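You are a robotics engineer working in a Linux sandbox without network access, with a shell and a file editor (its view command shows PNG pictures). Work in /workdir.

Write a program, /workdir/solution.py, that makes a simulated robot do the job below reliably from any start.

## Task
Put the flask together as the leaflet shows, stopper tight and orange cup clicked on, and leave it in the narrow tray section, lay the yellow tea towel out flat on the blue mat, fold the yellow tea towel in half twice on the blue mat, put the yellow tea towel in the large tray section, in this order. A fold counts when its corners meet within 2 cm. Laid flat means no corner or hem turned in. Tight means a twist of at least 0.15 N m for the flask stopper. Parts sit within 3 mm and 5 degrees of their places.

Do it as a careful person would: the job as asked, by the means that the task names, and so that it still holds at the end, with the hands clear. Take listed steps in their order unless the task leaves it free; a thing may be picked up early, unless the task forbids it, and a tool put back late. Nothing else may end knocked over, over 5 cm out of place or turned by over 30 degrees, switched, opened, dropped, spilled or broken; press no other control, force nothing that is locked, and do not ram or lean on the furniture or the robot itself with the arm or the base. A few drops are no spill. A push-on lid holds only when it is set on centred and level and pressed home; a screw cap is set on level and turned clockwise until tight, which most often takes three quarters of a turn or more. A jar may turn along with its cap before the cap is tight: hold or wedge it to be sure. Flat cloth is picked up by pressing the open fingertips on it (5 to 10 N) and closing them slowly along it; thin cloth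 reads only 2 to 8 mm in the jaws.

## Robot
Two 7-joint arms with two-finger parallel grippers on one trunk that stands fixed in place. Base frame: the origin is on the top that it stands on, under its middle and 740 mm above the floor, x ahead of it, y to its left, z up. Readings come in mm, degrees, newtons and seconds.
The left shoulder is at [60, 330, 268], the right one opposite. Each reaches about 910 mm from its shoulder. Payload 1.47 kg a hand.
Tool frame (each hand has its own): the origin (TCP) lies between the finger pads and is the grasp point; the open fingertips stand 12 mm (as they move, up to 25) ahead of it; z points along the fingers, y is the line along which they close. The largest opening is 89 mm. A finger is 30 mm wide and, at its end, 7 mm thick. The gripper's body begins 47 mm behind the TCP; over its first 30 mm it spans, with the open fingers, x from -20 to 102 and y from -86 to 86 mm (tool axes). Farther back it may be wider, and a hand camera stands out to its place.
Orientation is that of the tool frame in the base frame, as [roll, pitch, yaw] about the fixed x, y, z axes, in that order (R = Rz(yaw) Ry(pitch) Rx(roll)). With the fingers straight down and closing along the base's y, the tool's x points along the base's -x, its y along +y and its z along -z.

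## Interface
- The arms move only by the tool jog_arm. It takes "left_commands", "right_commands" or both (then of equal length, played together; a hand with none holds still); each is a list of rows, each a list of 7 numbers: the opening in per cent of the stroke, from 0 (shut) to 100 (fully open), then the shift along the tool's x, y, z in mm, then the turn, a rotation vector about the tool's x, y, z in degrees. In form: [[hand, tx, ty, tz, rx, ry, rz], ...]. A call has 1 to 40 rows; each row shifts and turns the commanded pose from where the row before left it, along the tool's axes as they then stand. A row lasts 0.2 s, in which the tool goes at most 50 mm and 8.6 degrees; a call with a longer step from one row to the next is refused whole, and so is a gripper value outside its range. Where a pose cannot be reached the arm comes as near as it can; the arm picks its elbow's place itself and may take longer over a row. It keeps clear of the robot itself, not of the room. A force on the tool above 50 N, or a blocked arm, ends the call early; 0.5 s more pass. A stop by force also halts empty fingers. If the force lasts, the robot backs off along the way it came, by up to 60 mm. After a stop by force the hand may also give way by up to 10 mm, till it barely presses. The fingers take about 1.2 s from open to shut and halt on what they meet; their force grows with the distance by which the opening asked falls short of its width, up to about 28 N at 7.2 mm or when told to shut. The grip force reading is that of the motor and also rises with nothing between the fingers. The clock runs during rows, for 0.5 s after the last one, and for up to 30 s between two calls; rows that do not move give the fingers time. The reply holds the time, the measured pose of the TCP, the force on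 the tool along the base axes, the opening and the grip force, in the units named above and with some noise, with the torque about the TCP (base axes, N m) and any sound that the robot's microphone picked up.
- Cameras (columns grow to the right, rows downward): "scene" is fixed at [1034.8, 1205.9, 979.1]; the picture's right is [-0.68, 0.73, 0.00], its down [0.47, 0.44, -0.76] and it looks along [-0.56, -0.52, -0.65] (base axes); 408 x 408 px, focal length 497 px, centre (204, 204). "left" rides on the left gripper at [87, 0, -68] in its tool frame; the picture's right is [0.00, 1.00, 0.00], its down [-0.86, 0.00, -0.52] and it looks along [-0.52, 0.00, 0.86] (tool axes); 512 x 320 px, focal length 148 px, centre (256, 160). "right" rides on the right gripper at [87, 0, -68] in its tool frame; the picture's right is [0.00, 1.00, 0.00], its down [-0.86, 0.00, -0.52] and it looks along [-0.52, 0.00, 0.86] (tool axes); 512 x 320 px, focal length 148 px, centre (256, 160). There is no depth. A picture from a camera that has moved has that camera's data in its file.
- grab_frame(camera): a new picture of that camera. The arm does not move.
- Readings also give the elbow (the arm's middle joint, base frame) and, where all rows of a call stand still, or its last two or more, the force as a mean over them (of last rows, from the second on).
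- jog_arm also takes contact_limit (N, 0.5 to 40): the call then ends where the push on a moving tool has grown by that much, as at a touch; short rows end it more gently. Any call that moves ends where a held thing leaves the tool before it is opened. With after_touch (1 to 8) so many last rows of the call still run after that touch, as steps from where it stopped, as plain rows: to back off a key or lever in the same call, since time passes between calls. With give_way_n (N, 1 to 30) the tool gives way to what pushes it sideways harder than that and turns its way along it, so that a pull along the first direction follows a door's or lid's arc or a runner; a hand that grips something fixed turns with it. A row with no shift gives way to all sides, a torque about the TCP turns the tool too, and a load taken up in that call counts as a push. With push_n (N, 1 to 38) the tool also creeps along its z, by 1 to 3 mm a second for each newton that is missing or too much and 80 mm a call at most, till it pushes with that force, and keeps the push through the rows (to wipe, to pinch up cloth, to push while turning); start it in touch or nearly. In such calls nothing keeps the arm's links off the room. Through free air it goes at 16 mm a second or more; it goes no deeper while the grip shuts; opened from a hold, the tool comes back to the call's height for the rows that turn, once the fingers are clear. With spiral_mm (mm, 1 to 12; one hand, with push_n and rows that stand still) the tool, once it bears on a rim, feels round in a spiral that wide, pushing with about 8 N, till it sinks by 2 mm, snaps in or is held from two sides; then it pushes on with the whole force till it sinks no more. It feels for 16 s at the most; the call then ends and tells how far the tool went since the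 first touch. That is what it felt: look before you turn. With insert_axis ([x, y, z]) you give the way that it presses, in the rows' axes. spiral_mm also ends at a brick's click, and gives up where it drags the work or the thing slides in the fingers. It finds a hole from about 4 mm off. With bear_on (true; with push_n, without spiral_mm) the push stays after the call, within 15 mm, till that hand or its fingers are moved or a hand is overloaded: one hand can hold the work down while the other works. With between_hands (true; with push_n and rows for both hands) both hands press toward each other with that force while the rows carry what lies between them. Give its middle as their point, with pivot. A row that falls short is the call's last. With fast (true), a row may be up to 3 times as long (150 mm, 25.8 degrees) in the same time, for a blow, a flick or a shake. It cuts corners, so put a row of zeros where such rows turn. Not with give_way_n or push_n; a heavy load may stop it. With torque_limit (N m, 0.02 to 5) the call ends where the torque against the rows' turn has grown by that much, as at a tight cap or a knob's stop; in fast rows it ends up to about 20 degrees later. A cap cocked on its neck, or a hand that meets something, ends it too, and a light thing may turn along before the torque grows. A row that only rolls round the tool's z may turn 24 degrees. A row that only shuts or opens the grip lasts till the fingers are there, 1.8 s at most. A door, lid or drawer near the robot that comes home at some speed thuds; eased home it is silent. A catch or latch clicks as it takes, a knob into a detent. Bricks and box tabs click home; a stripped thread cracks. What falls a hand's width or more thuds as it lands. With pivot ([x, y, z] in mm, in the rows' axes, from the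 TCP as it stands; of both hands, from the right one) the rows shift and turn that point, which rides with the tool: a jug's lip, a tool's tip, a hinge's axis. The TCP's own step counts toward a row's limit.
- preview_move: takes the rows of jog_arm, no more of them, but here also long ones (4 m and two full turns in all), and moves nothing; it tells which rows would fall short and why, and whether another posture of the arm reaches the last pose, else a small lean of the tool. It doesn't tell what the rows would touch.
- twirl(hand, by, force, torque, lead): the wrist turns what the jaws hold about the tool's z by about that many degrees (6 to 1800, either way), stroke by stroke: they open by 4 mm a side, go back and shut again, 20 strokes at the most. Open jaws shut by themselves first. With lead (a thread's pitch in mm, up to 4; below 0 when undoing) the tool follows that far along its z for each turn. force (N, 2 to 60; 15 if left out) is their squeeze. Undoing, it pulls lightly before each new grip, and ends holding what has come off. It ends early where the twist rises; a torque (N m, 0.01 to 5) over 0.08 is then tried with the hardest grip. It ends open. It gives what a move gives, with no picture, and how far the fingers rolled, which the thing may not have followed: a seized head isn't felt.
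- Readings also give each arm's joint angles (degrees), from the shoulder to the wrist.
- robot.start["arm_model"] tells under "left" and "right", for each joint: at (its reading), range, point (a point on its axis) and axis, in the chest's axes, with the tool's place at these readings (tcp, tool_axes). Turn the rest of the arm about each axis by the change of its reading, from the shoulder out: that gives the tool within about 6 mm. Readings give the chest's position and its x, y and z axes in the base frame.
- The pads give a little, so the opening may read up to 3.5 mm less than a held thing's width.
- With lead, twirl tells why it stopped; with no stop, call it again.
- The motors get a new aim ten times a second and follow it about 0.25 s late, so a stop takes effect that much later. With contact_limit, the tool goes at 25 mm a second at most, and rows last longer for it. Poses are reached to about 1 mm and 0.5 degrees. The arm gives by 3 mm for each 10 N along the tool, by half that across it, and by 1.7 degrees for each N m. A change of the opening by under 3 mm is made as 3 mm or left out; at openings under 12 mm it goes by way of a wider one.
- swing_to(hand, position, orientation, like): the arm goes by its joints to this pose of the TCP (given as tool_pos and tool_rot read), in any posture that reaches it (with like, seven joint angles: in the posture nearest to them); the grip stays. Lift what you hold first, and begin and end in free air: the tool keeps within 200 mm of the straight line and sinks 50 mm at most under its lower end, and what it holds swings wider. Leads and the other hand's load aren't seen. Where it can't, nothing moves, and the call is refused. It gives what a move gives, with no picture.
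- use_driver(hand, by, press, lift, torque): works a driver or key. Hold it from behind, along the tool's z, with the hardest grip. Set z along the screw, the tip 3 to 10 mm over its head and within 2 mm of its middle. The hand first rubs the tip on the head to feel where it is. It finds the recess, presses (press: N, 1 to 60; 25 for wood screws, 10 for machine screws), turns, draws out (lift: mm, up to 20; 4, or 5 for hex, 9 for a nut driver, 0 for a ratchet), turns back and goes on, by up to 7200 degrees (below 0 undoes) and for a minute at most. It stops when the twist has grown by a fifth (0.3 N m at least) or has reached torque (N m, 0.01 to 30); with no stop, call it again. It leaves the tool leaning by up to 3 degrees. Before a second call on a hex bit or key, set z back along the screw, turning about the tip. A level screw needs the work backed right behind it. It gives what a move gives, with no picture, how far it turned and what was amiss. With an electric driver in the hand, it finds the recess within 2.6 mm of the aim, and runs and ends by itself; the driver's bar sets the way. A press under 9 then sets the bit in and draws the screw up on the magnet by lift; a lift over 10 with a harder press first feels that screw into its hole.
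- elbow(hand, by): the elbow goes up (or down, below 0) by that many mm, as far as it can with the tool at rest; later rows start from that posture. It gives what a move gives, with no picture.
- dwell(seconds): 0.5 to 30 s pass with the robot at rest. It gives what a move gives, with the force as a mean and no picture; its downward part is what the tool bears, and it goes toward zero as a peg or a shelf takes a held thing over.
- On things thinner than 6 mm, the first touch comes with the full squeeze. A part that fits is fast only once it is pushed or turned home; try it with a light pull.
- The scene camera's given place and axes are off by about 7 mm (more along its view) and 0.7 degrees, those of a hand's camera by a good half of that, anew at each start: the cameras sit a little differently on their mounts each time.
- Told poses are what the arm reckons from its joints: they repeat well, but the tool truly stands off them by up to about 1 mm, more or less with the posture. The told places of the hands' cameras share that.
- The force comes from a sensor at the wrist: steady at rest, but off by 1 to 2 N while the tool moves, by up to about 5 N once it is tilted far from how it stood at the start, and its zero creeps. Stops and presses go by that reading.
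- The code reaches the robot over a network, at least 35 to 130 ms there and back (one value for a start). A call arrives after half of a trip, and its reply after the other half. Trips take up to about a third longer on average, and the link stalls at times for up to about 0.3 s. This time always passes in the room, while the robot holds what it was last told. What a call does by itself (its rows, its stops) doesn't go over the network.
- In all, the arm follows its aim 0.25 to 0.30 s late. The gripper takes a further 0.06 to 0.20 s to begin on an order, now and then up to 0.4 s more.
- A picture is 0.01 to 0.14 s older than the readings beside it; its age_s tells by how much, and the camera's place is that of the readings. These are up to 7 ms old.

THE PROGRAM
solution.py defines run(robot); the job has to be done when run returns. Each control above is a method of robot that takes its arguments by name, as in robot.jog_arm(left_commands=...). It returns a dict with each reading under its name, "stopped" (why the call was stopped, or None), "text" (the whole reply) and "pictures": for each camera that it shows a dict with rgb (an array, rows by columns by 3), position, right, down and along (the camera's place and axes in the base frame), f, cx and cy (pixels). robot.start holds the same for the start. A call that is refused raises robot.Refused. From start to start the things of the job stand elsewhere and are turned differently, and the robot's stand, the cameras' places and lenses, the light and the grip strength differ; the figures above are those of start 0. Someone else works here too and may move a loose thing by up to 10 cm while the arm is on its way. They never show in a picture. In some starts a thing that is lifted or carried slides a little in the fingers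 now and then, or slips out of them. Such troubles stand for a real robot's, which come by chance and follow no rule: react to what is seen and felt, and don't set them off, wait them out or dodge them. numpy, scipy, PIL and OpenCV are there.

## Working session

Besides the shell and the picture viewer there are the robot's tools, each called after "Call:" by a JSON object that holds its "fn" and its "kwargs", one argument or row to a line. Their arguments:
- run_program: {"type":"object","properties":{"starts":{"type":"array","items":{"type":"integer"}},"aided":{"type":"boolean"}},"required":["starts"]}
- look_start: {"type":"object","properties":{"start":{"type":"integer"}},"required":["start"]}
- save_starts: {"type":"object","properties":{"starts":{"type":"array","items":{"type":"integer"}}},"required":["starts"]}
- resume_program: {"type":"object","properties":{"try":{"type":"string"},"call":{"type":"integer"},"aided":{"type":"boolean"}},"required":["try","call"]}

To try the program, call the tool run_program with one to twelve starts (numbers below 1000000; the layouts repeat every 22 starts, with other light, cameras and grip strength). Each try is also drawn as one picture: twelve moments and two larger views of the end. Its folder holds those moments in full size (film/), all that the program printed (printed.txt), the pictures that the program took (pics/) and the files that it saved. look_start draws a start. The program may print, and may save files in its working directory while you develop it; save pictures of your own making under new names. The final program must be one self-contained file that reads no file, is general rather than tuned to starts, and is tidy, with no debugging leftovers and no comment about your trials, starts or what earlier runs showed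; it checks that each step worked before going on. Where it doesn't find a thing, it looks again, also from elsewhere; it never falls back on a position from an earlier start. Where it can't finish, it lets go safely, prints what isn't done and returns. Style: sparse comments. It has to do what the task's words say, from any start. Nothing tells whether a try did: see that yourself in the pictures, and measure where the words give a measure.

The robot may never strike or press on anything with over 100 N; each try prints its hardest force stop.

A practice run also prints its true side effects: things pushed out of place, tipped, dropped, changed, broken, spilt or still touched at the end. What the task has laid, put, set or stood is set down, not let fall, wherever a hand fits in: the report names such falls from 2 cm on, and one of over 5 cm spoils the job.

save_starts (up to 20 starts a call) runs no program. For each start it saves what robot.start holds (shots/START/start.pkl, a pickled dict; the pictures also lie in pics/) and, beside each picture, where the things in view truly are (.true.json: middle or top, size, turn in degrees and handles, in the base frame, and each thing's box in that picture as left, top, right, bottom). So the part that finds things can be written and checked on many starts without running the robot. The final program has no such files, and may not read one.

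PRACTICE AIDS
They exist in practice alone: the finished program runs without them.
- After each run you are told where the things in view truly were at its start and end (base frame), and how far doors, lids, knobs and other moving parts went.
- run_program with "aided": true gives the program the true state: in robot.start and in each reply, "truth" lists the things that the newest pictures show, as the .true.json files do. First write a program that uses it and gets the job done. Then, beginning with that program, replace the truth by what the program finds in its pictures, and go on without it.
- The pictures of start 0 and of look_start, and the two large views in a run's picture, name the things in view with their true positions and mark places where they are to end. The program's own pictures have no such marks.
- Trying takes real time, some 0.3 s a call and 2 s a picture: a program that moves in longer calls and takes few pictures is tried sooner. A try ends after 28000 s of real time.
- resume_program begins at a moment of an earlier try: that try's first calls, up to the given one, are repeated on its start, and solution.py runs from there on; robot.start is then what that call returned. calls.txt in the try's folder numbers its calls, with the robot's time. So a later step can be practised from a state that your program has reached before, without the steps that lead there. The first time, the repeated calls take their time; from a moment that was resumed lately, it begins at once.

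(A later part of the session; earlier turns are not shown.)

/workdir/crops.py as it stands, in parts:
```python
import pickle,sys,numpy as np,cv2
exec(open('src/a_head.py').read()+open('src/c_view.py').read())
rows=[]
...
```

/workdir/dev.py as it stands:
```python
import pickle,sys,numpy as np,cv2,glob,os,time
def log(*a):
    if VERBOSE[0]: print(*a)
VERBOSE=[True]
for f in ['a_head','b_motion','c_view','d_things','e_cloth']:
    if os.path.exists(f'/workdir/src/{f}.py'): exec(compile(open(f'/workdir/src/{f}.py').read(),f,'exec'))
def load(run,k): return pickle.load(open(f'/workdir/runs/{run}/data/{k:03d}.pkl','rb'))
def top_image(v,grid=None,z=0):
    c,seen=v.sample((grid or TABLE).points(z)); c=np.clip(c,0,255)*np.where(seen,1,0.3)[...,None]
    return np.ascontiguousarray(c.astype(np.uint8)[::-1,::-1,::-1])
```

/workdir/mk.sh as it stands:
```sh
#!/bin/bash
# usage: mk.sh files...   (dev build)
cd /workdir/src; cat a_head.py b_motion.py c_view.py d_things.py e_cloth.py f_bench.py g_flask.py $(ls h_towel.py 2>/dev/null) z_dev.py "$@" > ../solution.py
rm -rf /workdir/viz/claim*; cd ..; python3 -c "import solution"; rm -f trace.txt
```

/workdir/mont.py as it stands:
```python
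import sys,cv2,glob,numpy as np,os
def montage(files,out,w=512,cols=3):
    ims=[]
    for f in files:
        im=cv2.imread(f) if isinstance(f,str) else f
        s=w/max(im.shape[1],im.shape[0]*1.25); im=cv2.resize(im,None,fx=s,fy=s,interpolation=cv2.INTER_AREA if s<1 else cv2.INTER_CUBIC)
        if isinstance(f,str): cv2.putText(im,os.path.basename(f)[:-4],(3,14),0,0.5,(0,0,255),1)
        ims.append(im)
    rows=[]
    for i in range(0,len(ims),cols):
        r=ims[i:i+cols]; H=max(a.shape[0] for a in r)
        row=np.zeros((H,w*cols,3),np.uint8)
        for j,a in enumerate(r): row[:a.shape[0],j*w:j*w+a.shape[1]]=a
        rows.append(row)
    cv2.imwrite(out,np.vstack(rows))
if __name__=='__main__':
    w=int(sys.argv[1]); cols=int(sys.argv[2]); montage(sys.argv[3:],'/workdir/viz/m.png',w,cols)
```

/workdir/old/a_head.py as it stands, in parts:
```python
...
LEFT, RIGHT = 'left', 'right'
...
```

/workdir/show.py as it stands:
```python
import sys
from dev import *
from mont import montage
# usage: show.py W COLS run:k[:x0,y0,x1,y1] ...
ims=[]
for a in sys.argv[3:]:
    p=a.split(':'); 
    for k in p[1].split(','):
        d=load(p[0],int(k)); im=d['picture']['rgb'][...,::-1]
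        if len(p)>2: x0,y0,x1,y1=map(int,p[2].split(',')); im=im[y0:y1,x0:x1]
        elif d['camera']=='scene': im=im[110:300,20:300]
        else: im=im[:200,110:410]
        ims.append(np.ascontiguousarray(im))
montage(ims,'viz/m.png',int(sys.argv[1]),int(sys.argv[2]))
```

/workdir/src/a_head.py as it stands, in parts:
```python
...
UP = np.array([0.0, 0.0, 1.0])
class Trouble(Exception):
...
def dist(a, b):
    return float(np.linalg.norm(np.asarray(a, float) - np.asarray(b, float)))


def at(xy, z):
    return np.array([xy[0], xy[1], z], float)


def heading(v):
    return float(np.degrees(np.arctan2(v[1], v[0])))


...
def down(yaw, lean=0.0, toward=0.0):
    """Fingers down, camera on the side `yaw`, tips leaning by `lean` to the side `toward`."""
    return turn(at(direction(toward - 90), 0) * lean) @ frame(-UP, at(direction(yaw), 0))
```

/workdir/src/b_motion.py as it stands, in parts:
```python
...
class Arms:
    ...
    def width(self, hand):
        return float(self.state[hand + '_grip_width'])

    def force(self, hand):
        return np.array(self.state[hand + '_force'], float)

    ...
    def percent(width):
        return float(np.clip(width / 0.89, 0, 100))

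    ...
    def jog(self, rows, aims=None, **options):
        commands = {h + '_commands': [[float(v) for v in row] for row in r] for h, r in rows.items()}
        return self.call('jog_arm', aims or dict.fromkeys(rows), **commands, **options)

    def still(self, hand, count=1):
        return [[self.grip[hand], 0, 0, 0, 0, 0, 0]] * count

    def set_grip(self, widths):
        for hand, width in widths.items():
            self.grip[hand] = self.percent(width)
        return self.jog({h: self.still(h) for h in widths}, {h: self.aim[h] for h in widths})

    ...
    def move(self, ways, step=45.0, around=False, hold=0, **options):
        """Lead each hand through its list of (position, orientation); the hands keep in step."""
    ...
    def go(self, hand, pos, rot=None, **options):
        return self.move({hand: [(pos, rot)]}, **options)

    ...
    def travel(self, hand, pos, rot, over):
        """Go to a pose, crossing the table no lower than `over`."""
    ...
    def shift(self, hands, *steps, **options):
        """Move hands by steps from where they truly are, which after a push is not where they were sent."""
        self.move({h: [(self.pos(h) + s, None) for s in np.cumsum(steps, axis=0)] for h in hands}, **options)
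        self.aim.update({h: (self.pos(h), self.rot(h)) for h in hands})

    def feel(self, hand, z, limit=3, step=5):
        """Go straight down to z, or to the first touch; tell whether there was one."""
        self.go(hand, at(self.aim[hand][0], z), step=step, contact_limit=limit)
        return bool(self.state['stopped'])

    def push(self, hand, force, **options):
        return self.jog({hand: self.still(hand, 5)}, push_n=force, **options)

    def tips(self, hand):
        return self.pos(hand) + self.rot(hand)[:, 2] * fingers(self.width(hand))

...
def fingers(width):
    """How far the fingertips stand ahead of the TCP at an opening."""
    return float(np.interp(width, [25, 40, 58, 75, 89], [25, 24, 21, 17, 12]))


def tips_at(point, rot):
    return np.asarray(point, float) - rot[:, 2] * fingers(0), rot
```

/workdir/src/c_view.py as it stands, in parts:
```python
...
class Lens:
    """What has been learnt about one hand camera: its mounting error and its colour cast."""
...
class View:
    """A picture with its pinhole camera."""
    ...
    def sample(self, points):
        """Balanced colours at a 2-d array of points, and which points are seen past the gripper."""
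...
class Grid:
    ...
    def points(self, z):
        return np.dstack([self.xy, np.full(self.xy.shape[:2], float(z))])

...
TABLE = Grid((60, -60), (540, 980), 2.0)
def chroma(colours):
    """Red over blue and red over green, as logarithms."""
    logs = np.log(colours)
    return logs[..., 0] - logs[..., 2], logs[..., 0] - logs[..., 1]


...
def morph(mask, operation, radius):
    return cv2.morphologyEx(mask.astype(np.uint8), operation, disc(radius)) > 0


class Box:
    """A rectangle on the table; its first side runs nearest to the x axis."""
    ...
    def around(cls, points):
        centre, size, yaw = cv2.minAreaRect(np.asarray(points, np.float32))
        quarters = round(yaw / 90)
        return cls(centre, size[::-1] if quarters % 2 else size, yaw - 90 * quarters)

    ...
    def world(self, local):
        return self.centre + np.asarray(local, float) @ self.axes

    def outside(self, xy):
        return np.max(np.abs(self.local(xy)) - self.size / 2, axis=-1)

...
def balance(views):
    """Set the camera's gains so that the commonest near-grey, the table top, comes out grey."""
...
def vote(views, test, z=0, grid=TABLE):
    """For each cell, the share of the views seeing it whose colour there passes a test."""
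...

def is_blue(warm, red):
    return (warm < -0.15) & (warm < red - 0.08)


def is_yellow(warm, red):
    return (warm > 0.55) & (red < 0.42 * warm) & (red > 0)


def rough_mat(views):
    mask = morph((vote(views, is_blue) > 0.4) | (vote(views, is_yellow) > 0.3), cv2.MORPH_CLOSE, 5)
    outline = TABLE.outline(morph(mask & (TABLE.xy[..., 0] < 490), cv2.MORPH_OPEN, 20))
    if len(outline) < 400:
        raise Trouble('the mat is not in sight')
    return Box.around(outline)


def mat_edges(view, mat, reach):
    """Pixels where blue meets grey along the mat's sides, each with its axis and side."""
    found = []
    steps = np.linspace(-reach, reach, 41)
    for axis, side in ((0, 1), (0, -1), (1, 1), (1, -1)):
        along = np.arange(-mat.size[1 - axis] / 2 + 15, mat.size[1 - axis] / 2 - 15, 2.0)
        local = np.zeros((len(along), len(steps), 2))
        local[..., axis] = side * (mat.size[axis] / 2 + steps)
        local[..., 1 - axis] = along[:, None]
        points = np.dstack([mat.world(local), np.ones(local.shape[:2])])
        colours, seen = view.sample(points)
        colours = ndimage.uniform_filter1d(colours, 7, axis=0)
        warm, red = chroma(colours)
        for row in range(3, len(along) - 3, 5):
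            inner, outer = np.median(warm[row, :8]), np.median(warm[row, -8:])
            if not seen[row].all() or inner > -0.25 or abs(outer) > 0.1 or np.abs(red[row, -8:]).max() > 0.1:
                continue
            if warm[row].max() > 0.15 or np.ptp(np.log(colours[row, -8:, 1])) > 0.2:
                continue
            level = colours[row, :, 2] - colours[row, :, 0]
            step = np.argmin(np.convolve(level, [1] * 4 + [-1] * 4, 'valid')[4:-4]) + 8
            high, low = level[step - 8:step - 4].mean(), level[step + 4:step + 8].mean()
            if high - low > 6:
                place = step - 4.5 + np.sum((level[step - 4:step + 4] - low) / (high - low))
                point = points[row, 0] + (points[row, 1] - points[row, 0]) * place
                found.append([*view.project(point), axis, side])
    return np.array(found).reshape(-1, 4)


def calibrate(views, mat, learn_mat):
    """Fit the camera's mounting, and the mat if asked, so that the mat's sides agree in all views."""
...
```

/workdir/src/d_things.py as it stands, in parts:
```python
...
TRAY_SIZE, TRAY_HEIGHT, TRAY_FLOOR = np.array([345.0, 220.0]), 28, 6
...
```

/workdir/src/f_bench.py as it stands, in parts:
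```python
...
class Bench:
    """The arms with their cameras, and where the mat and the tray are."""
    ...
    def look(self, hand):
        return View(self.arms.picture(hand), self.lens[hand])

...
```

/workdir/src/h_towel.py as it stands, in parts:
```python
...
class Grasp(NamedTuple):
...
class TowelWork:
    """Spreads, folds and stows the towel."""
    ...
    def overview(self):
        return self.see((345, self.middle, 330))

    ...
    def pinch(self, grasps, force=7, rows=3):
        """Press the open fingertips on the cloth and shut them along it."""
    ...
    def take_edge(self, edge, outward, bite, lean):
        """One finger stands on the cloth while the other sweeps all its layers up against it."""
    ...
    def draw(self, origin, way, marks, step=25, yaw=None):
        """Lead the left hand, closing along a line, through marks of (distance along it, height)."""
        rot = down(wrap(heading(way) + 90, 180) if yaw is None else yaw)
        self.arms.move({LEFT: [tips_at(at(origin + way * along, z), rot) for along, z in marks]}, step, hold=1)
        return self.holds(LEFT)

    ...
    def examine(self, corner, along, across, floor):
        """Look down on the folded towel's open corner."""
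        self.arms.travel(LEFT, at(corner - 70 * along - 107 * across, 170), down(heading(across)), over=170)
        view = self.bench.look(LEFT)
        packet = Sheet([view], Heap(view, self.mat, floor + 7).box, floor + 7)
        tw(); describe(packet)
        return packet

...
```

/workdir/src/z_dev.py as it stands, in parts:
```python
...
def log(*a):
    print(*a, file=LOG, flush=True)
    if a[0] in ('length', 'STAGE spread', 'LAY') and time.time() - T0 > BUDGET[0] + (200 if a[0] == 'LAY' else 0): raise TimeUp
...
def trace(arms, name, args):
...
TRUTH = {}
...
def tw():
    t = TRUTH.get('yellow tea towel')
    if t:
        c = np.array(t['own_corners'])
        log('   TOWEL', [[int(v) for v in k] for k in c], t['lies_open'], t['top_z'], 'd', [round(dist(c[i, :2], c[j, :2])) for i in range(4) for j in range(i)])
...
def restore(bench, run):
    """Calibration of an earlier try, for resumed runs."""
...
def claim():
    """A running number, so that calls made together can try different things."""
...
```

```bash
cd /workdir; grep -E "^calib|^tray" runs/059_start73/trace.txt; awk '/^STAGE fold2/{f++} f==1' runs/059_start73/trace.txt | head -14 | cut -c1-330; python3 - <<'E'
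from dev import *
d=load('059_start73',8)
for n,t in d['truth'].items(): print(n,t.get('centre'),t.get('size'),t.get('yaw'))
E
for s in 69 70 71 72 74 75 76 77 78 79 80; do grep -E "^calib 10" runs/059_start$s/trace.txt | head -1; done; python3 show.py 600 3 059_start73:1,2,6,7,8:0,0,512,320
```

```text
calib 30 [16, 20, 24, 19, 1] [-1.46 -2.53  3.42 -0.18  0.03  0.53] [2.793e+02 2.363e+02 4.254e+02 5.982e+02 4.000e-01] 0.18
calib 14 [31, 25, 36, 26, 0] [-1.46 -2.66  2.92 -0.15  0.09  0.18] [2.771e+02 2.365e+02 4.265e+02 5.982e+02 1.000e-01] 0.21
calib 10 [34, 22, 38, 25, 1] [-2.42 -2.76  3.24 -0.14 -0.13  0.48] [2.791e+02 2.362e+02 4.255e+02 5.981e+02 4.000e-01] 0.24
tray [301.6 776.7   1.5] 4.6
calib 30 [2, 0, 0] [-0.42  0.2  -0.32 -0.01  0.03  0.03] [2.791e+02 2.362e+02 4.255e+02 5.981e+02 4.000e-01] 0.02
calib 14 [0, 0, 0] [-0.  0. -0. -0.  0.  0.] [2.791e+02 2.362e+02 4.255e+02 5.981e+02 4.000e-01] 0.0
calib 10 [2, 0, 0] [-0.7   0.33 -0.54 -0.02  0.05  0.05] [2.791e+02 2.362e+02 4.255e+02 5.981e+02 4.000e-01] 0.04
tray [302.  776.7   2.1] 1.3
STAGE fold2
VARIANT fold 0
  [354|694.8|1737] swing_to  L p[427.3,41.4,109.9] r[-175,0,0] F[-0.1,0.5,0.0] M[-0.06,0.01,0.01] w29.6 g0 q[37,11,2,124,-6,49,43] 
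  [355|695.8|1738] jog_arm  L p[427.4,41.3,82.4] r[-175,0,0] F[0.1,0.4,0.0] M[-0.06,0.03,0.01] w29.6 g0 q[37,14,2,125,-6,44,44] 
  [356|697.2|1739] jog_arm  L p[427.3,41.5,53.1] r[-175,0,0] F[0.0,0.2,0.0] M[-0.03,0.01,0.02] w59.5 g0 q[37,17,2,126,-7,40,45] 
  [357|698.8|1741] jog_arm {'contact_limit': 4} L p[427.6,41.2,28.2] r[-175,0,0] F[-0.2,0.1,0.4] M[-0.01,-0.03,0.01] w59.5 g0 q[37,21,2,126,-8,36,45] 
  [358|700.3|1745] jog_arm {'push_n': 8} L p[427.8,39.1,23.3] r[-176,0,0] F[-2.8,-1.5,7.3] M[-0.32,0.09,-0.03] w60.5 g2 q[37,22,2,126,-8,35,45] 
  [359|702.3|1752] jog_arm {'push_n': 8} L p[428.1,35.5,28.4] r[-178,-2,-1] F[-0.4,0.7,2.2] M[0.07,-0.03,-0.01] w29.2 g0 q[37,20,2,128,-7,32,45] ['stopped in row 7 (left hand): the force on the tool passed its limit at 52 N (the readings are from after the stop); the commanded pose is now the mea']
  [360|703.6|1758] jog_arm  L p[427.9,35.4,51.3] r[-177,-2,-1] F[0.0,0.6,-0.2] M[-0.05,0.04,0.0] w2.3 g28 q[37,17,3,128,-7,36,44] 
pinch [('left', array([429.,  37.,  26.]), 2.3, 'c1@32')]
  [361|708.4|1774] jog_arm  L p[429.1,392.6,79.0] r[180,0,0] F[0.0,0.4,0.3] M[-0.06,0.01,-0.01] w2.3 g28 q[11,-3,-21,148,-1,35,-9] 
  [362|709.8|1778] jog_arm  L p[428.9,425.5,40.4] r[180,0,0] F[0.1,0.6,2.2] M[0.01,0.01,0.01] w2.3 g28 q[9,6,-23,147,5,28,-19] 
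  [363|711.2|1783] jog_arm  L p[428.9,425.5,39.2] r[180,0,0] F[0.0,0.1,-0.1] M[0.0,0.01,0.01] w35.6 g0 q[9,6,-23,147,5,27,-19] 
  [364|714.8|1790] jog_arm  L p[429.2,472.7,123.4] r[180,0,0] F[0.3,0.2,-0.5] M[-0.02,0.06,0.0] w35.6 g0 q[4,-5,-25,141,-3,44,-19] 
narrow tray section None [208.0, 78.0] 92.0
flask body [129.0, 602.0, 68.0] [58.0, 58.0, 136.0] 78.0
tea strainer [499.0, 586.0, 21.0] [22.0, 22.0, 42.0] 38.0
white cup [288.0, 591.0, 20.0] [47.0, 46.0, 40.0] 71.0
flask stopper [398.0, 590.0, 16.0] [39.0, 38.0, 31.0] -27.0
orange cup [211.0, 595.0, 26.0] [58.0, 57.0, 52.0] 96.0
yellow tea towel [287.0, 313.0, 20.0] None None
blue mat None [510.0, 400.0] 90.0
large tray section None [208.0, 248.0] 92.0
picnic tray [301.0, 778.0, 14.0] [220.0, 345.0, 28.0] 92.0
green shorts [281.0, -122.0, 30.0] None None
flask leaflet [-47.0, 659.0, 133.0] [420.0, 193.0, 265.0] 88.0
calib 10 [51, 60, 61, 105, 26] [-3.71 -0.29 -1.66 -0.    0.28 -0.12] [267.3 327.9 410.7 521.2   0. ] 0.15
calib 10 [60, 60, 64, 106, 29] [-4.45 -0.43 -0.46 -0.05 -0.06  0.25] [266.5 328.  408.2 517.6  -0. ] 0.16
calib 10 [62, 63, 62, 106, 27] [-0.98  2.82  3.49 -0.01 -0.01 -0.53] [ 2.665e+02  3.275e+02  4.078e+02  5.168e+02 -1.000e-01] 0.16
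calib 10 [60, 65, 61, 105, 34] [  3.47   0.86 -10.67   0.45   0.36  -0.14] [ 2.668e+02  3.275e+02  4.083e+02  5.183e+02 -1.000e-01] 0.18
calib 10 [61, 67, 65, 108, 30] [-2.09 -5.05 -7.25  0.73 -0.16 -0.12] [266.4 328.6 408.1 517.8   0. ] 0.35
calib 10 [51, 65, 62, 102, 29] [ 3.93  0.54 -5.98  0.14  0.66 -0.06] [ 2.668e+02  3.273e+02  4.084e+02  5.179e+02 -2.000e-01] 0.13
calib 10 [35, 63, 54, 108, 33] [ 1.89 -0.65 -8.66  0.17  0.18 -0.25] [266.9 276.9 409.1 518.9  -0. ] 0.18
calib 10 [48, 58, 60, 101, 26] [ 4.48  2.09 -1.19  0.22  0.09 -0.15] [267.2 327.7 409.4 519.1  -0. ] 0.34
calib 10 [43, 57, 53, 106, 29] [ 0.25 -1.55 -1.71  0.01  0.15 -0.53] [ 2.663e+02  2.763e+02  4.092e+02  5.193e+02 -1.000e-01] 0.17
calib 10 [63, 66, 64, 107, 35] [ -3.16   1.46 -12.9   -0.25  -0.44  -0.05] [ 2.678e+02  3.271e+02  4.089e+02  5.193e+02 -1.000e-01] 0.29
calib 10 [36, 58, 44, 90, 29] [-1.03 -0.41  0.13  0.18 -0.18 -0.03] [ 2.666e+02  3.276e+02  4.082e+02  5.178e+02 -1.000e-01] 0.19
```

View /workdir/viz/m.png

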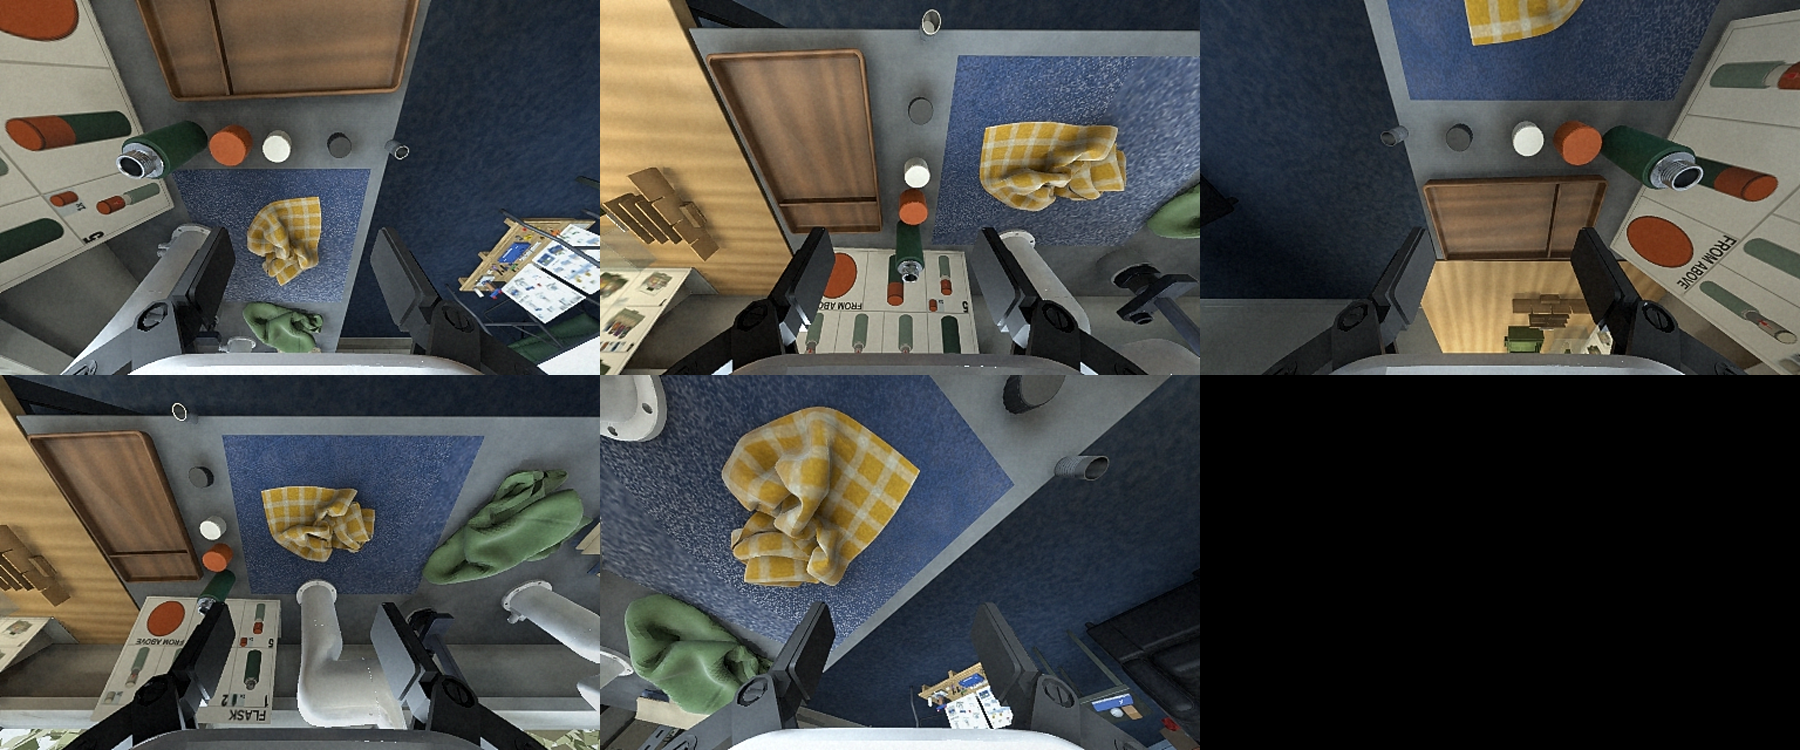

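```bash
cd /workdir; cat > t_mat.py <<'E'
from dev import *
from mont import montage
VERBOSE[0]=False
lens=Lens()
vs=[View(load('059_start73',k)['picture'],lens) for k in (1,2,6,7)]
balance(vs); print(lens.gain)
ims=[]
for v in vs:
    c,seen=v.sample(TABLE.points(0)); w,r=chroma(cv2.blur(c,(3,3)))
    ims.append(top_image(v)); ims.append(cv2.applyColorMap(np.clip(128+w*200,0,255).astype(np.uint8)[::-1,::-1]*seen[::-1,::-1].astype(np.uint8),cv2.COLORMAP_JET))
    for p in [(490,300),(300,0),(450,580),(300,100),(400,450),(100,100)]:
        i,j=((np.array(p)-TABLE.low)/2).astype(int); print(p,seen[i,j],w[i-3:i+3,j-3:j+3].mean().round(2),r[i-3:i+3,j-3:j+3].mean().round(2),end=' | ')
    print()
montage(ims,'viz/m.png',700,2)
E
python3 t_mat.py
```

```text
[0.99667222 0.9818337  1.02190309]
(490, 300) False -0.13 -0.05 | (300, 0) False -0.23 -0.08 | (450, 580) True -0.07 -0.03 | (300, 100) False -0.33 -0.12 | (400, 450) True -0.56 -0.22 | (100, 100) False -0.24 -0.07 | 
(490, 300) True -0.14 -0.06 | (300, 0) False -0.33 -0.11 | (450, 580) True -0.1 -0.04 | (300, 100) True -0.34 -0.11 | (400, 450) True -0.6 -0.23 | (100, 100) True -0.2 -0.05 | 
(490, 300) False -0.58 -0.25 | (300, 0) False -0.21 -0.13 | (450, 580) True -0.1 -0.04 | (300, 100) False -0.44 -0.15 | (400, 450) True -0.63 -0.25 | (100, 100) False -0.21 -0.13 | 
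(490, 300) True -0.13 -0.06 | (300, 0) True -0.16 -0.07 | (450, 580) True -0.1 -0.05 | (300, 100) True -0.5 -0.17 | (400, 450) True -0.61 -0.24 | (100, 100) False -0.37 -0.12 | 
```

View /workdir/viz/m.png

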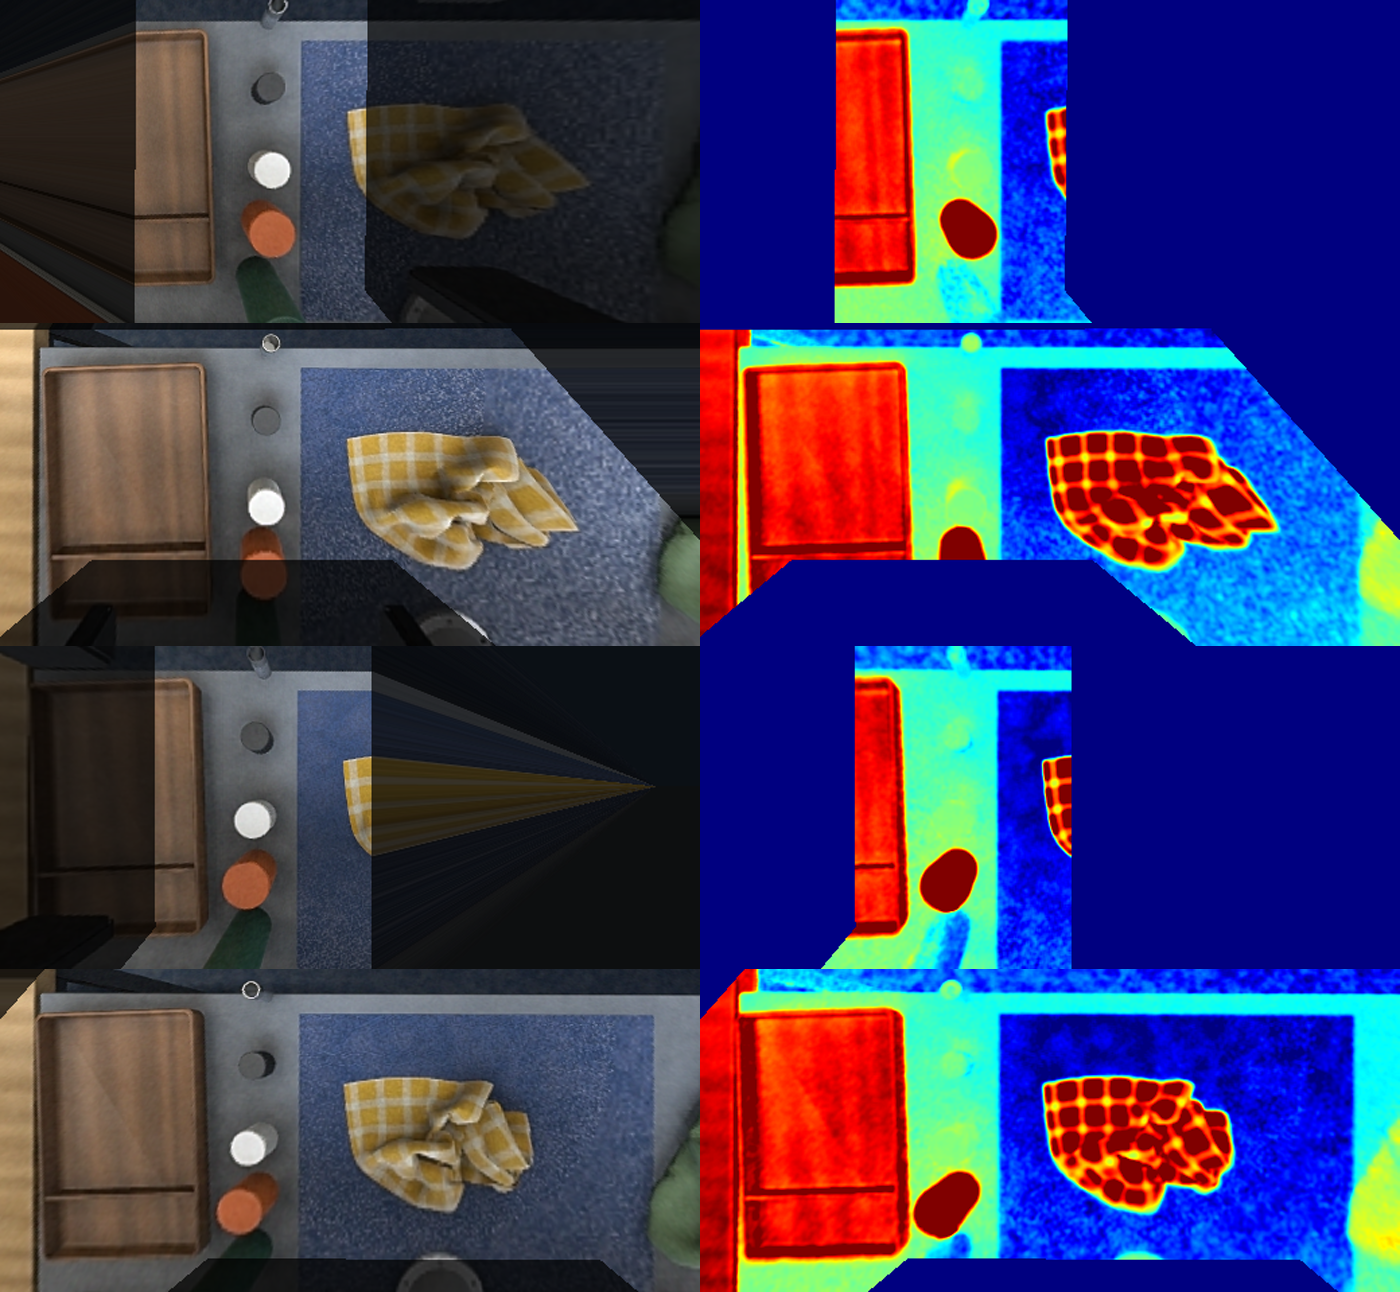

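```bash
cd /workdir
python3 - <<'E'
s=open('src/c_view.py').read()
old=s[s.index("def is_blue"):s.index("def is_yellow")]
s=s.replace(old,'')
old=s[s.index("def rough_mat"):s.index("def mat_edges")]
new='''MAT_SIZE = np.array([400.0, 510.0])


def rough_mat(views):
    """The blue patch, at the degree of blueness that gives it the mat's size."""
    towel, boxes = vote(views, is_yellow) > 0.3, []
    for level in np.arange(0.12, 0.4, 0.04):
        blue = vote(views, lambda warm, red: (warm < -level) & (warm < red - level / 2)) > 0.4
        mask = morph(blue | towel, cv2.MORPH_CLOSE, 5) & (TABLE.xy[..., 0] < 490)
        outline = TABLE.outline(morph(mask, cv2.MORPH_OPEN, 20))
        if len(outline) > 400:
            boxes.append(Box.around(outline))
    mat = min(boxes, key=lambda box: dist(box.size, MAT_SIZE + 10), default=None)
    if mat is None or dist(mat.size, MAT_SIZE) > 50:
        raise Trouble('the mat is not in sight')
    return mat


'''
s=s.replace(old,new)
s=s.replace("""            if not seen[row].all() or inner > -0.25 or abs(outer) > 0.1 or np.abs(red[row, -8:]).max() > 0.1:
                continue
            if warm[row].max() > 0.15 or""","""            if not seen[row].all() or inner > outer - 0.22 or abs(outer) > 0.2 or np.abs(red[row, -8:]).max() > 0.11:
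                continue
            if warm[row].max() > outer + 0.12 or""")
open('src/c_view.py','w').write(s)
E
grep -n is_blue src/*.py; cat > t_mat2.py <<'E'
from dev import *
from multiprocessing import Pool
VERBOSE[0]=False
def one(run):
    try:
        lens={LEFT:Lens(),RIGHT:Lens()}
        vs=[View(d['picture'],lens[d['camera']]) for d in (load(run,k) for k in range(1,9))]
        views,others=vs[:2]+vs[5:7],vs[2:5]
        balance(views); balance(others)
        r=rough_mat(views); m=calibrate(views+vs[7:],r,True); calibrate(others,m,False)
        n=sum(len(mat_edges(v,m,10)) for v in others)
        old=[l for l in open(f'runs/{run}/trace.txt') if l.startswith('calib 10')]
        import re
        f=lambda l:np.array([float(v) for v in re.findall(r'\[([-\d. e+]+)\]',l)[-2].split()])
        return f"{run} {r.size.round()} {m.centre.round(1)} {m.size.round(1)} nR {n} dL {np.abs(f(old[0])-lens[LEFT].mount)[:3].max():.1f} dR {np.abs(f(old[1])-lens[RIGHT].mount)[:3].max():.1f}"
    except Exception as e: return f'{run} {e!r}'
if __name__=='__main__':
    runs=[os.path.basename(p) for pat in sys.argv[1:] for p in sorted(glob.glob(f'runs/{pat}_start*'))]
    for l in Pool(2).map(one,runs): print(l)
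E
time python3 t_mat2.py 059 056 052
```

```text
059_start69 [410. 520.] [267.4 328. ] [410.8 520.9] nR 171 dL 0.4 dR 0.4
059_start70 [411. 521.] [266.4 328.1] [408.4 517.5] nR 173 dL 0.2 dR 1.5
059_start71 [416. 516.] [266.6 327.6] [407.9 516.6] nR 173 dL 0.4 dR 0.8
059_start72 [410. 514.] [266.9 327.5] [408.4 518.1] nR 180 dL 0.3 dR 0.6
059_start73 [410. 524.] [268.1 276.2] [408.6 519.3] nR 207 dL 0.6 dR 9.7
059_start74 [411. 518.] [266.4 328.2] [408.2 518.3] nR 173 dL 0.5 dR 3.7
059_start75 [411. 519.] [266.7 327.3] [408.5 518. ] nR 177 dL 0.1 dR 2.8
059_start76 [410. 518.] [266.7 276.6] [409.2 519.7] nR 208 dL 0.7 dR 1.2
059_start77 [414. 516.] [267.7 327.9] [408.6 518.6] nR 171 dL 0.9 dR 1.7
059_start78 [410. 518.] [266.1 276. ] [409.7 519.9] nR 206 dL 0.4 dR 6.4
059_start79 [400. 512.] [268. 327.] [408.8 519.3] nR 182 dL 0.6 dR 0.2
059_start80 [412. 520.] [266.6 327.4] [408.4 518.1] nR 179 dL 0.3 dR 1.2
056_start57 [412. 520.] [266.5 327.1] [409.6 519.3] nR 178 dL 0.1 dR 1.1
056_start58 [410. 516.] [266.7 326.8] [409.7 519.2] nR 175 dL 0.2 dR 2.0
056_start59 [414. 520.] [267.5 327.8] [408.3 517.8] nR 179 dL 0.4 dR 0.4
056_start60 [410. 518.] [266.4 326.9] [408.4 517.2] nR 180 dL 0.7 dR 1.1
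056_start61 [416. 526.] [267.  326.4] [409.4 519.2] nR 173 dL 0.2 dR 0.8
056_start62 [414. 518.] [266.8 327.6] [408.7 518.1] nR 180 dL 0.1 dR 0.7
056_start63 [412. 516.] [267.  278.4] [407.6 515.6] nR 205 dL 1.3 dR 1.0
056_start64 [414. 522.] [268.4 327. ] [408.6 518.8] nR 170 dL 0.8 dR 2.5
056_start65 [412. 518.] [266.3 327.1] [409.1 518.5] nR 174 dL 0.3 dR 1.8
056_start66 [410. 516.] [267.5 326.9] [408.4 518. ] nR 172 dL 0.1 dR 0.4
056_start67 [410. 520.] [268.4 277.3] [408.5 518.3] nR 199 dL 0.4 dR 0.8
056_start68 [412. 522.] [267.5 326.5] [407.9 518.2] nR 178 dL 0.1 dR 0.4
052_start45 [408. 520.] [267.1 277.9] [408.3 518.1] nR 206 dL 0.5 dR 1.1
052_start46 [414. 518.] [266.5 325.7] [408.9 519. ] nR 180 dL 0.2 dR 0.5
052_start47 [414. 520.] [267.4 326.9] [408.4 518.2] nR 176 dL 0.2 dR 0.6
052_start48 [412. 520.] [266.1 327.6] [408.5 517.3] nR 174 dL 0.2 dR 2.9
052_start49 [416. 518.] [266.4 326.3] [408.6 518. ] nR 176 dL 0.5 dR 2.6
052_start50 [410. 516.] [268.  327.9] [408.3 517.3] nR 169 dL 0.2 dR 1.1
052_start51 [410. 520.] [266.7 278.2] [408.5 517.8] nR 193 dL 0.6 dR 0.9
052_start52 [412. 520.] [267.2 326.1] [409.4 519.9] nR 181 dL 0.1 dR 0.4
052_start53 [410. 520.] [267.4 327.4] [408.3 517.9] nR 173 dL 0.3 dR 1.0
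052_start54 [409. 521.] [267.  276.2] [410.6 520.9] nR 204 dL 0.7 dR 1.7
052_start55 [414. 516.] [266.5 325.9] [410.4 519.7] nR 177 dL 0.2 dR 1.0
052_start56 [418. 518.] [266.8 276. ] [408.8 519.2] nR 205 dL 0.3 dR 1.0
real	0m18.862s
user	0m28.421s
sys	0m2.171s
```

```bash
cd /workdir; cat src/x3.py src/x4.py; cat mock.py | head -60
```

```text
def centre_of_push(arms):
    rot, force = arms.rot(LEFT), arms.force(LEFT)
    moment = np.array(arms.state['left_moment']) * 1000 - np.cross(rot[:, 2] * fingers(arms.width(LEFT)), force)
    return (rot.T @ moment)[0] / (rot.T @ force)[2]

def run(robot):
    bench = Bench(robot); arms = bench.arms
    restore(bench, '011_start2')
    v = claim()
    work = TowelWork(bench)
    def snap(s=''):
        bench.look(LEFT); log('note', s, arms.width(LEFT), round(arms.tips(LEFT)[2], 1), round(centre_of_push(arms)), arms.force(LEFT)[2]); tw()
    strip = work.overview()
    across, along = strip.box.axes
    for side, bite, h in [[(-1, 46, 3), (1, 46, 2), (-1, 46, 3.8), (1, 58, 3)], []][v]:
        log('VARIANT', side, bite, h)
        near, far = work.end_of(strip.box, side, 6)
        out = along * side
        edge = far + unit(near - far) * 40
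        opening = bite + 12
        def pose(o):
            lean = min(9, np.degrees(np.arcsin(h / (o + 7))))
            return tips_at(at(edge + out * (o / 2 - bite), 8), down(strip.box.yaw, -lean, heading(out)))
        p, r = pose(opening)
        arms.travel(LEFT, p + UP * 50, r, over=110)
        arms.grip[LEFT] = arms.percent(opening)
        arms.go(LEFT, p + UP * 20, r, hold=3)
        arms.go(LEFT, p - UP * 8, r, step=5, contact_limit=4)
        arms.push(LEFT, 8)
        snap('down')
        os_ = np.linspace(opening, 6, 7)
        rows = []
        for a, b in zip(os_, os_[1:]):
            (p0, r0), (p1, r1) = pose(a), pose(b)
            rows.append([b / 0.89, *(r0.T @ (p1 - p0)), *rotvec(r0.T @ r1)])
        rows.append([0] * 7)
        for part in rows[:2], rows[2:4], rows[4:]:
            arms.jog({LEFT: part}, push_n=8)
            snap('closing')
        arms.grip[LEFT] = 0
        arms.shift([LEFT], UP * 25, step=15, hold=2)
        work.draw(edge, -out, [(bite + 20, 70)], yaw=0)
        snap('lifted')
        work.draw(edge, -out, [(bite - 10, 25)], yaw=0)
        arms.set_grip({LEFT: 70})
        work.draw(edge, -out, [(bite - 20, 12), (-35, 12), (-35, 60)], 12, yaw=0)

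def centre_of_push(arms):
    rot, force = arms.rot(LEFT), arms.force(LEFT)
    moment = np.array(arms.state['left_moment']) * 1000 - np.cross(rot[:, 2] * fingers(arms.width(LEFT)), force)
    return (rot.T @ moment)[0] / (rot.T @ force)[2]

def run(robot):
    bench = Bench(robot); arms = bench.arms
    restore(bench, '011_start2')
    v = claim()
    work = TowelWork(bench)
    def snap(s='', scene=False):
        bench.look(LEFT); log('note', s, arms.width(LEFT), arms.pos(LEFT)[2]); tw()
        if scene: bench.look('scene')
    strip = work.overview()
    across, along = strip.box.axes
    bite, inset = [(66, 68), (56, 60)][v]
    near, far = work.end_of(strip.box, 1, 6)
    edge = far + unit(near - far) * inset
    work.take_edge(edge, along, bite, 3.5)
    snap('held')
    hanging = 436 - bite
    line = np.array([work.far - 30 - inset, work.middle + 170]), np.array([0, 1.0])
    work.draw(edge, -along, [(bite + 30, 100), (bite + 60, 250)], yaw=0)
    work.draw(*line, [(40, hanging + 35), (60, hanging + 30)], 20, yaw=0)
    arms.jog({LEFT: arms.still(LEFT, 5)}, {LEFT: arms.aim[LEFT]})
    snap('hang', True)
    work.draw(*line, [(55, hanging + 5), (15, hanging - 25), (-200, 170), (-330, 100)], 22, yaw=0)
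    snap('laid', True)
    work.draw(*line, [(-270, 140), (-200, 150), (-160, 125)], 22, yaw=0)
    shape = Shape(bench.look(LEFT), work.mat, 6); tw()
    goal = shape.extreme((1, 1)) - FRINGE
    log('note goal', goal, shape.extreme((-1, 1)))
    line = goal - (inset, 0), np.array([0, 1.0])
    end = 8 - bite
    work.draw(*line, [(end - 58, 72), (end - 23, 44), (end, 38)], 16, yaw=0)
    snap('before', True)
    arms.set_grip({LEFT: 70})
    arms.shift([LEFT], UP * 50)
    snap('released')
    work.pat(goal, np.array([0, 1.0]), np.array([1.0, 0]), 1)
    work.see(at(goal - (90, 70), 200), 10)
import pickle, sys, numpy as np, os
import solution as S
from solution import *
S.log = lambda *a: print(*a) if a and str(a[0]).startswith(('STAGE', 'reach', 'note unf')) else None
class Mock:
    class Refused(Exception): pass
    def __init__(self):
        self.start = pickle.load(open('/workdir/shots/1/start.pkl', 'rb'))
        self.s = {k: v for k, v in self.start.items() if k != 'pictures'}
        self.s['stopped'] = None; self.s['text'] = 'torque asked for'
        self.chain = S.load_chains()
        self.p = {h: np.array(self.s[h + '_tool_pos'], float) for h in BOTH}
        self.r = {h: Rotation.from_euler('xyz', self.s[h + '_tool_rot'], degrees=True).as_matrix() for h in BOTH}
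        self.closed = 3; self.t = 0; self.n = 0
    def update(self, h, tag):
        q = self.chain[h].inverse(self.p[h], self.r[h])
        if q is None: self.bad.append((h, self.p[h].round()))
        else: self.s[h + '_joint angles'] = list(q)
        self.s[h + '_tool_pos'] = list(self.p[h]); self.s[h + '_tool_rot'] = list(Rotation.from_matrix(self.r[h]).as_euler('xyz', degrees=True))
    def done(self):
        import traceback
        if self.bad: print('  unreachable', len(self.bad), self.bad[0], self.bad[-1], [f.name for f in traceback.extract_stack()[2:-5]][-3:])
        self.n += 1
        return dict(self.s)
    def jog_arm(self, left_commands=None, right_commands=None, **o):
        self.bad = []
        assert not (left_commands and right_commands) or len(left_commands) == len(right_commands)
        for h, rows in ((LEFT, left_commands), (RIGHT, right_commands)):
            assert rows is None or 0 < len(rows) <= 40
            for row in rows or []:
                assert np.linalg.norm(row[1:4]) <= 50 * (3 if o.get('fast') else 1) and np.linalg.norm(row[4:]) <= 8.6 and 0 <= row[0] <= 100, row
                self.p[h] = self.p[h] + self.r[h] @ row[1:4]; self.r[h] = self.r[h] @ turn(row[4:])
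                self.s[h + '_grip_width'] = max(row[0] * 0.89, self.closed)
                self.update(h, 'jog')
        return self.done()
    def swing_to(self, hand, position, orientation, like):
        self.bad = []
        self.p[hand] = np.array(position); self.r[hand] = Rotation.from_euler('xyz', orientation, degrees=True).as_matrix()
        self.update(hand, 'swing'); return self.done()
    def twirl(self, **k): self.bad = []; return self.done()
    elbow = twirl
POLY = [None]
def fake_mask(view, mat, z=3, grid=TABLE):
    m = np.zeros(TABLE.xy.shape[:2], np.uint8)
    cv2.fillPoly(m, [((np.array(POLY[0]) - TABLE.low) / 2)[:, ::-1].astype(np.int32)], 1)
    return m > 0
S.towel_mask = fake_mask
S.vote = lambda *a: np.zeros(3)
S.Heap.runs_along = lambda *a: 0.2
def fake_sheet(self, views, rough, z):
    Shape.__init__(self, TABLE, fake_mask(None, None)); self.flaps = 0.3; self.spans = [self.spans_along(a) for a in np.argsort(self.box.size)]
S.Sheet.__init__ = fake_sheet
def rect(x0, x1, y0, y1): return [(x0, y0), (x1, y0), (x1, y1), (x0, y1)]
def main():
  for my in (327, 277):
    print('mat', my); d = my - 327
    robot = Mock(); bench = Bench(robot)
    bench.mat = Box((267, my), (405, 515), 0); bench.tray = Box((280, 820 + d), TRAY_SIZE, 2)
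    bench.look = lambda h: None; bench.check_tray = lambda: None
    bench.park()
```

```bash
cd /workdir; cat > src/x5.py <<'E'

def run(robot):
    bench = Bench(robot); arms = bench.arms
    restore(bench, '011_start2')
    v = claim()
    w = TowelWork(bench); tray = bench.tray
    def snap(s):
        bench.look(LEFT); log('note', s, arms.width(LEFT), arms.tips(LEFT).round(1)); tw()
    box = w.overview().box
    across, along = box.axes
    packet = w.examine(box.corner((1, 1)), along, across, 1)
    across, along = packet.box.axes
    edge = packet.box.corner((1, 1))
    F = TRAY_FLOOR
    for kind in [['tilt', 'rim'], ['rim', 'base'], ['base', 'tilt']][v]:
        bite, inset = 68, 58
        log('VARIANT', kind)
        e = edge - inset * across
        if tray.outside(e) < 0:
            openings, yaw = (bite + 12, 6), heading(across)
            start, shut = [tips_at(at(e + along * (o / 2 - bite), 13), down(yaw, -6, heading(along))) for o in openings]
            arms.travel(LEFT, start[0] + UP * 50, start[1], over=110)
            w.pinch({LEFT: Grasp(start, openings[0], shut)}, 8, rows=6)
            w.draw(e, -along, [(110, 100), (150, 170), (150, 235)], yaw=yaw)
        else:
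            w.take_edge(e, along, bite, 6); w.draw(e, -along, [(110, 100), (150, 170), (150, 235)])
        snap('hang')
        corner, along, across = tray.world((190 if kind == 'rim' else 152, -76)), tray.axes[0], -tray.axes[1]
        line, yaw = (corner - inset * across, along), heading(across)
        hanging, end = 212 - bite, 12 - bite
        w.draw(*line, [(-192, 235)], 30, yaw)
        w.draw(*line, [(-200, F + hanging + 30)], 15, yaw)
        def pose(u, z, lean, opening=0):
            rot = down(yaw, lean, heading(along))
            side = rot[:, 1] * np.sign(rot[:2, 1] @ along)
            return at(line[0] + along * u, F + z) + side * opening / 2 - rot[:, 2] * fingers(opening), rot
        if kind == 'tilt':
            marks = [(-204, hanging + 6, 0), (-172, hanging - 18, 0), (end - 58, 66, 15), (end - 23, 32, 30), (end - 4, 22, 30)]
            arms.move({LEFT: [pose(*m) for m in marks]}, 16, hold=1)
            snap('before')
            arms.grip[LEFT] = arms.percent(40)
            arms.move({LEFT: [pose(end - 4, 22, 30, 40)]}, 3, hold=2)
            snap('open')
            arms.move({LEFT: [pose(end + 10, 19, 30, 40), pose(10, 19, 30, 40), pose(10, 70, 30, 40)]}, 10)
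        else:
            marks = [(-204, hanging + 6), (-172, hanging - 18), (end - 58, 66), (end - 23, 38), (end, 34)]
            w.draw(*line, [(u, F + z) for u, z in marks], 16, yaw)
            snap('before')
            arms.set_grip({LEFT: 70})
            arms.shift([LEFT], UP * 50)
        corner = tray.world((150, -76))
        def see():
            try: return w.examine(corner, along, across, F)
            except Trouble as e: log('note', e)
        see()
        back = 55 if kind == 'rim' else 25
        pos, rot = tips_at(at(tray.world((back - 15, 0)), F + 6), down(tray.yaw))
        arms.travel(LEFT, pos + UP * 50, rot, over=110)
        arms.set_grip({LEFT: 70})
        arms.go(LEFT, pos + UP * 15)
        arms.feel(LEFT, pos[2] - 16, 4)
        arms.push(LEFT, 6)
        n = back // 5
        arms.jog({LEFT: [[arms.grip[LEFT], -5, 0, 0, 0, 0, 0]] * n + arms.still(LEFT, 2)}, push_n=6)
        log('note dragged', arms.tips(LEFT).round(1), arms.force(LEFT))
        arms.shift([LEFT], UP * 50, step=20)
        packet = see()
        c = np.array(TRUTH['yellow tea towel']['own_corners'])[:, :2]
        edge = c[np.argmax(c @ along)]
E
./mk.sh x5.py
```

```text
(no output)
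```

Call:
{"fn": "resume_program", "kwargs": {
  "try": "039_start2",
  "call": 131,
  "aided": true
}}

```text
start 2: the program ran to its end; ended at 321 s after 63 calls; force stops 0; side effects: none; picture: runs/060_start2/film.png
truly, at the start (base frame, mm): narrow tray section top [130.0, 823.0, 6.0], turned 86.0 degrees; flask body middle [106.0, 649.0, 68.0], turned -89.0 degrees; tea strainer middle [500.0, 694.0, 21.0], turned 52.0 degrees; white cup middle [308.0, 642.0, 20.0], turned 81.0 degrees; flask stopper middle [429.0, 644.0, 16.0], turned 40.0 degrees; orange cup middle [199.0, 641.0, 26.0], turned -113.0 degrees; yellow tea towel middle [230.0, 400.0, 20.0], its own corners [[256.0, 375.0, 2.0], [186.0, 320.0, 2.0], [237.0, 408.0, 27.0], [278.0, 554.0, 2.0]], 26% lying open; blue mat top [267.0, 327.0, 1.0], turned 90.0 degrees; large tray section top [299.0, 812.0, 6.0], turned 86.0 degrees; flask leaflet middle [-73.0, 646.0, 133.0], turned 91.0 degrees; picnic tray middle [257.0, 815.0, 14.0], turned 86.0 degrees; green shorts middle [281.0, -72.0, 30.0], its own corners (two of the hem, then the upper outer ends) [[232.0, -30.0, 1.0], [252.0, -138.0, 1.0], [270.0, -158.0, 35.0], [178.0, -68.0, 2.0]], the middle of its top edge [308.0, -154.0, 49.0], 23% lying open
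truly, at the end (base frame, mm): narrow tray section top [130.0, 823.0, 6.0], turned 86.0 degrees; flask body middle [106.0, 649.0, 68.0], turned -89.0 degrees; tea strainer middle [500.0, 694.0, 21.0], turned 52.0 degrees; white cup middle [308.0, 642.0, 20.0], turned 81.0 degrees; flask stopper middle [429.0, 644.0, 16.0], turned 40.0 degrees; orange cup middle [199.0, 641.0, 26.0], turned -113.0 degrees; yellow tea towel middle [252.0, 818.0, 16.0], its own corners [[199.0, 794.0, 28.0], [360.0, 741.0, 7.0], [349.0, 749.0, 7.0], [345.0, 742.0, 7.0]], 23% lying open; blue mat top [267.0, 327.0, 1.0], turned 90.0 degrees; large tray section top [298.0, 812.0, 6.0], turned 86.0 degrees; picnic tray middle [256.0, 815.0, 14.0], turned 86.0 degrees; green shorts middle [281.0, -72.0, 30.0], its own corners (two of the hem, then the upper outer ends) [[232.0, -30.0, 1.0], [252.0, -138.0, 1.0], [270.0, -158.0, 35.0], [178.0, -68.0, 2.0]], the middle of its top edge [308.0, -154.0, 49.0], 23% lying open; long divider middle [172.0, 1161.0, 27.0], turned 180.0 degrees; short divider middle [172.0, 1193.0, 27.0], turned -180.0 degrees; folded beige shorts middle [286.0, -433.0, 24.0], turned 91.0 degrees; short divider middle [172.0, 1225.0, 27.0], turned -180.0 degrees; folded blue shorts middle [294.0, -430.0, 8.0], turned 89.0 degrees
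```

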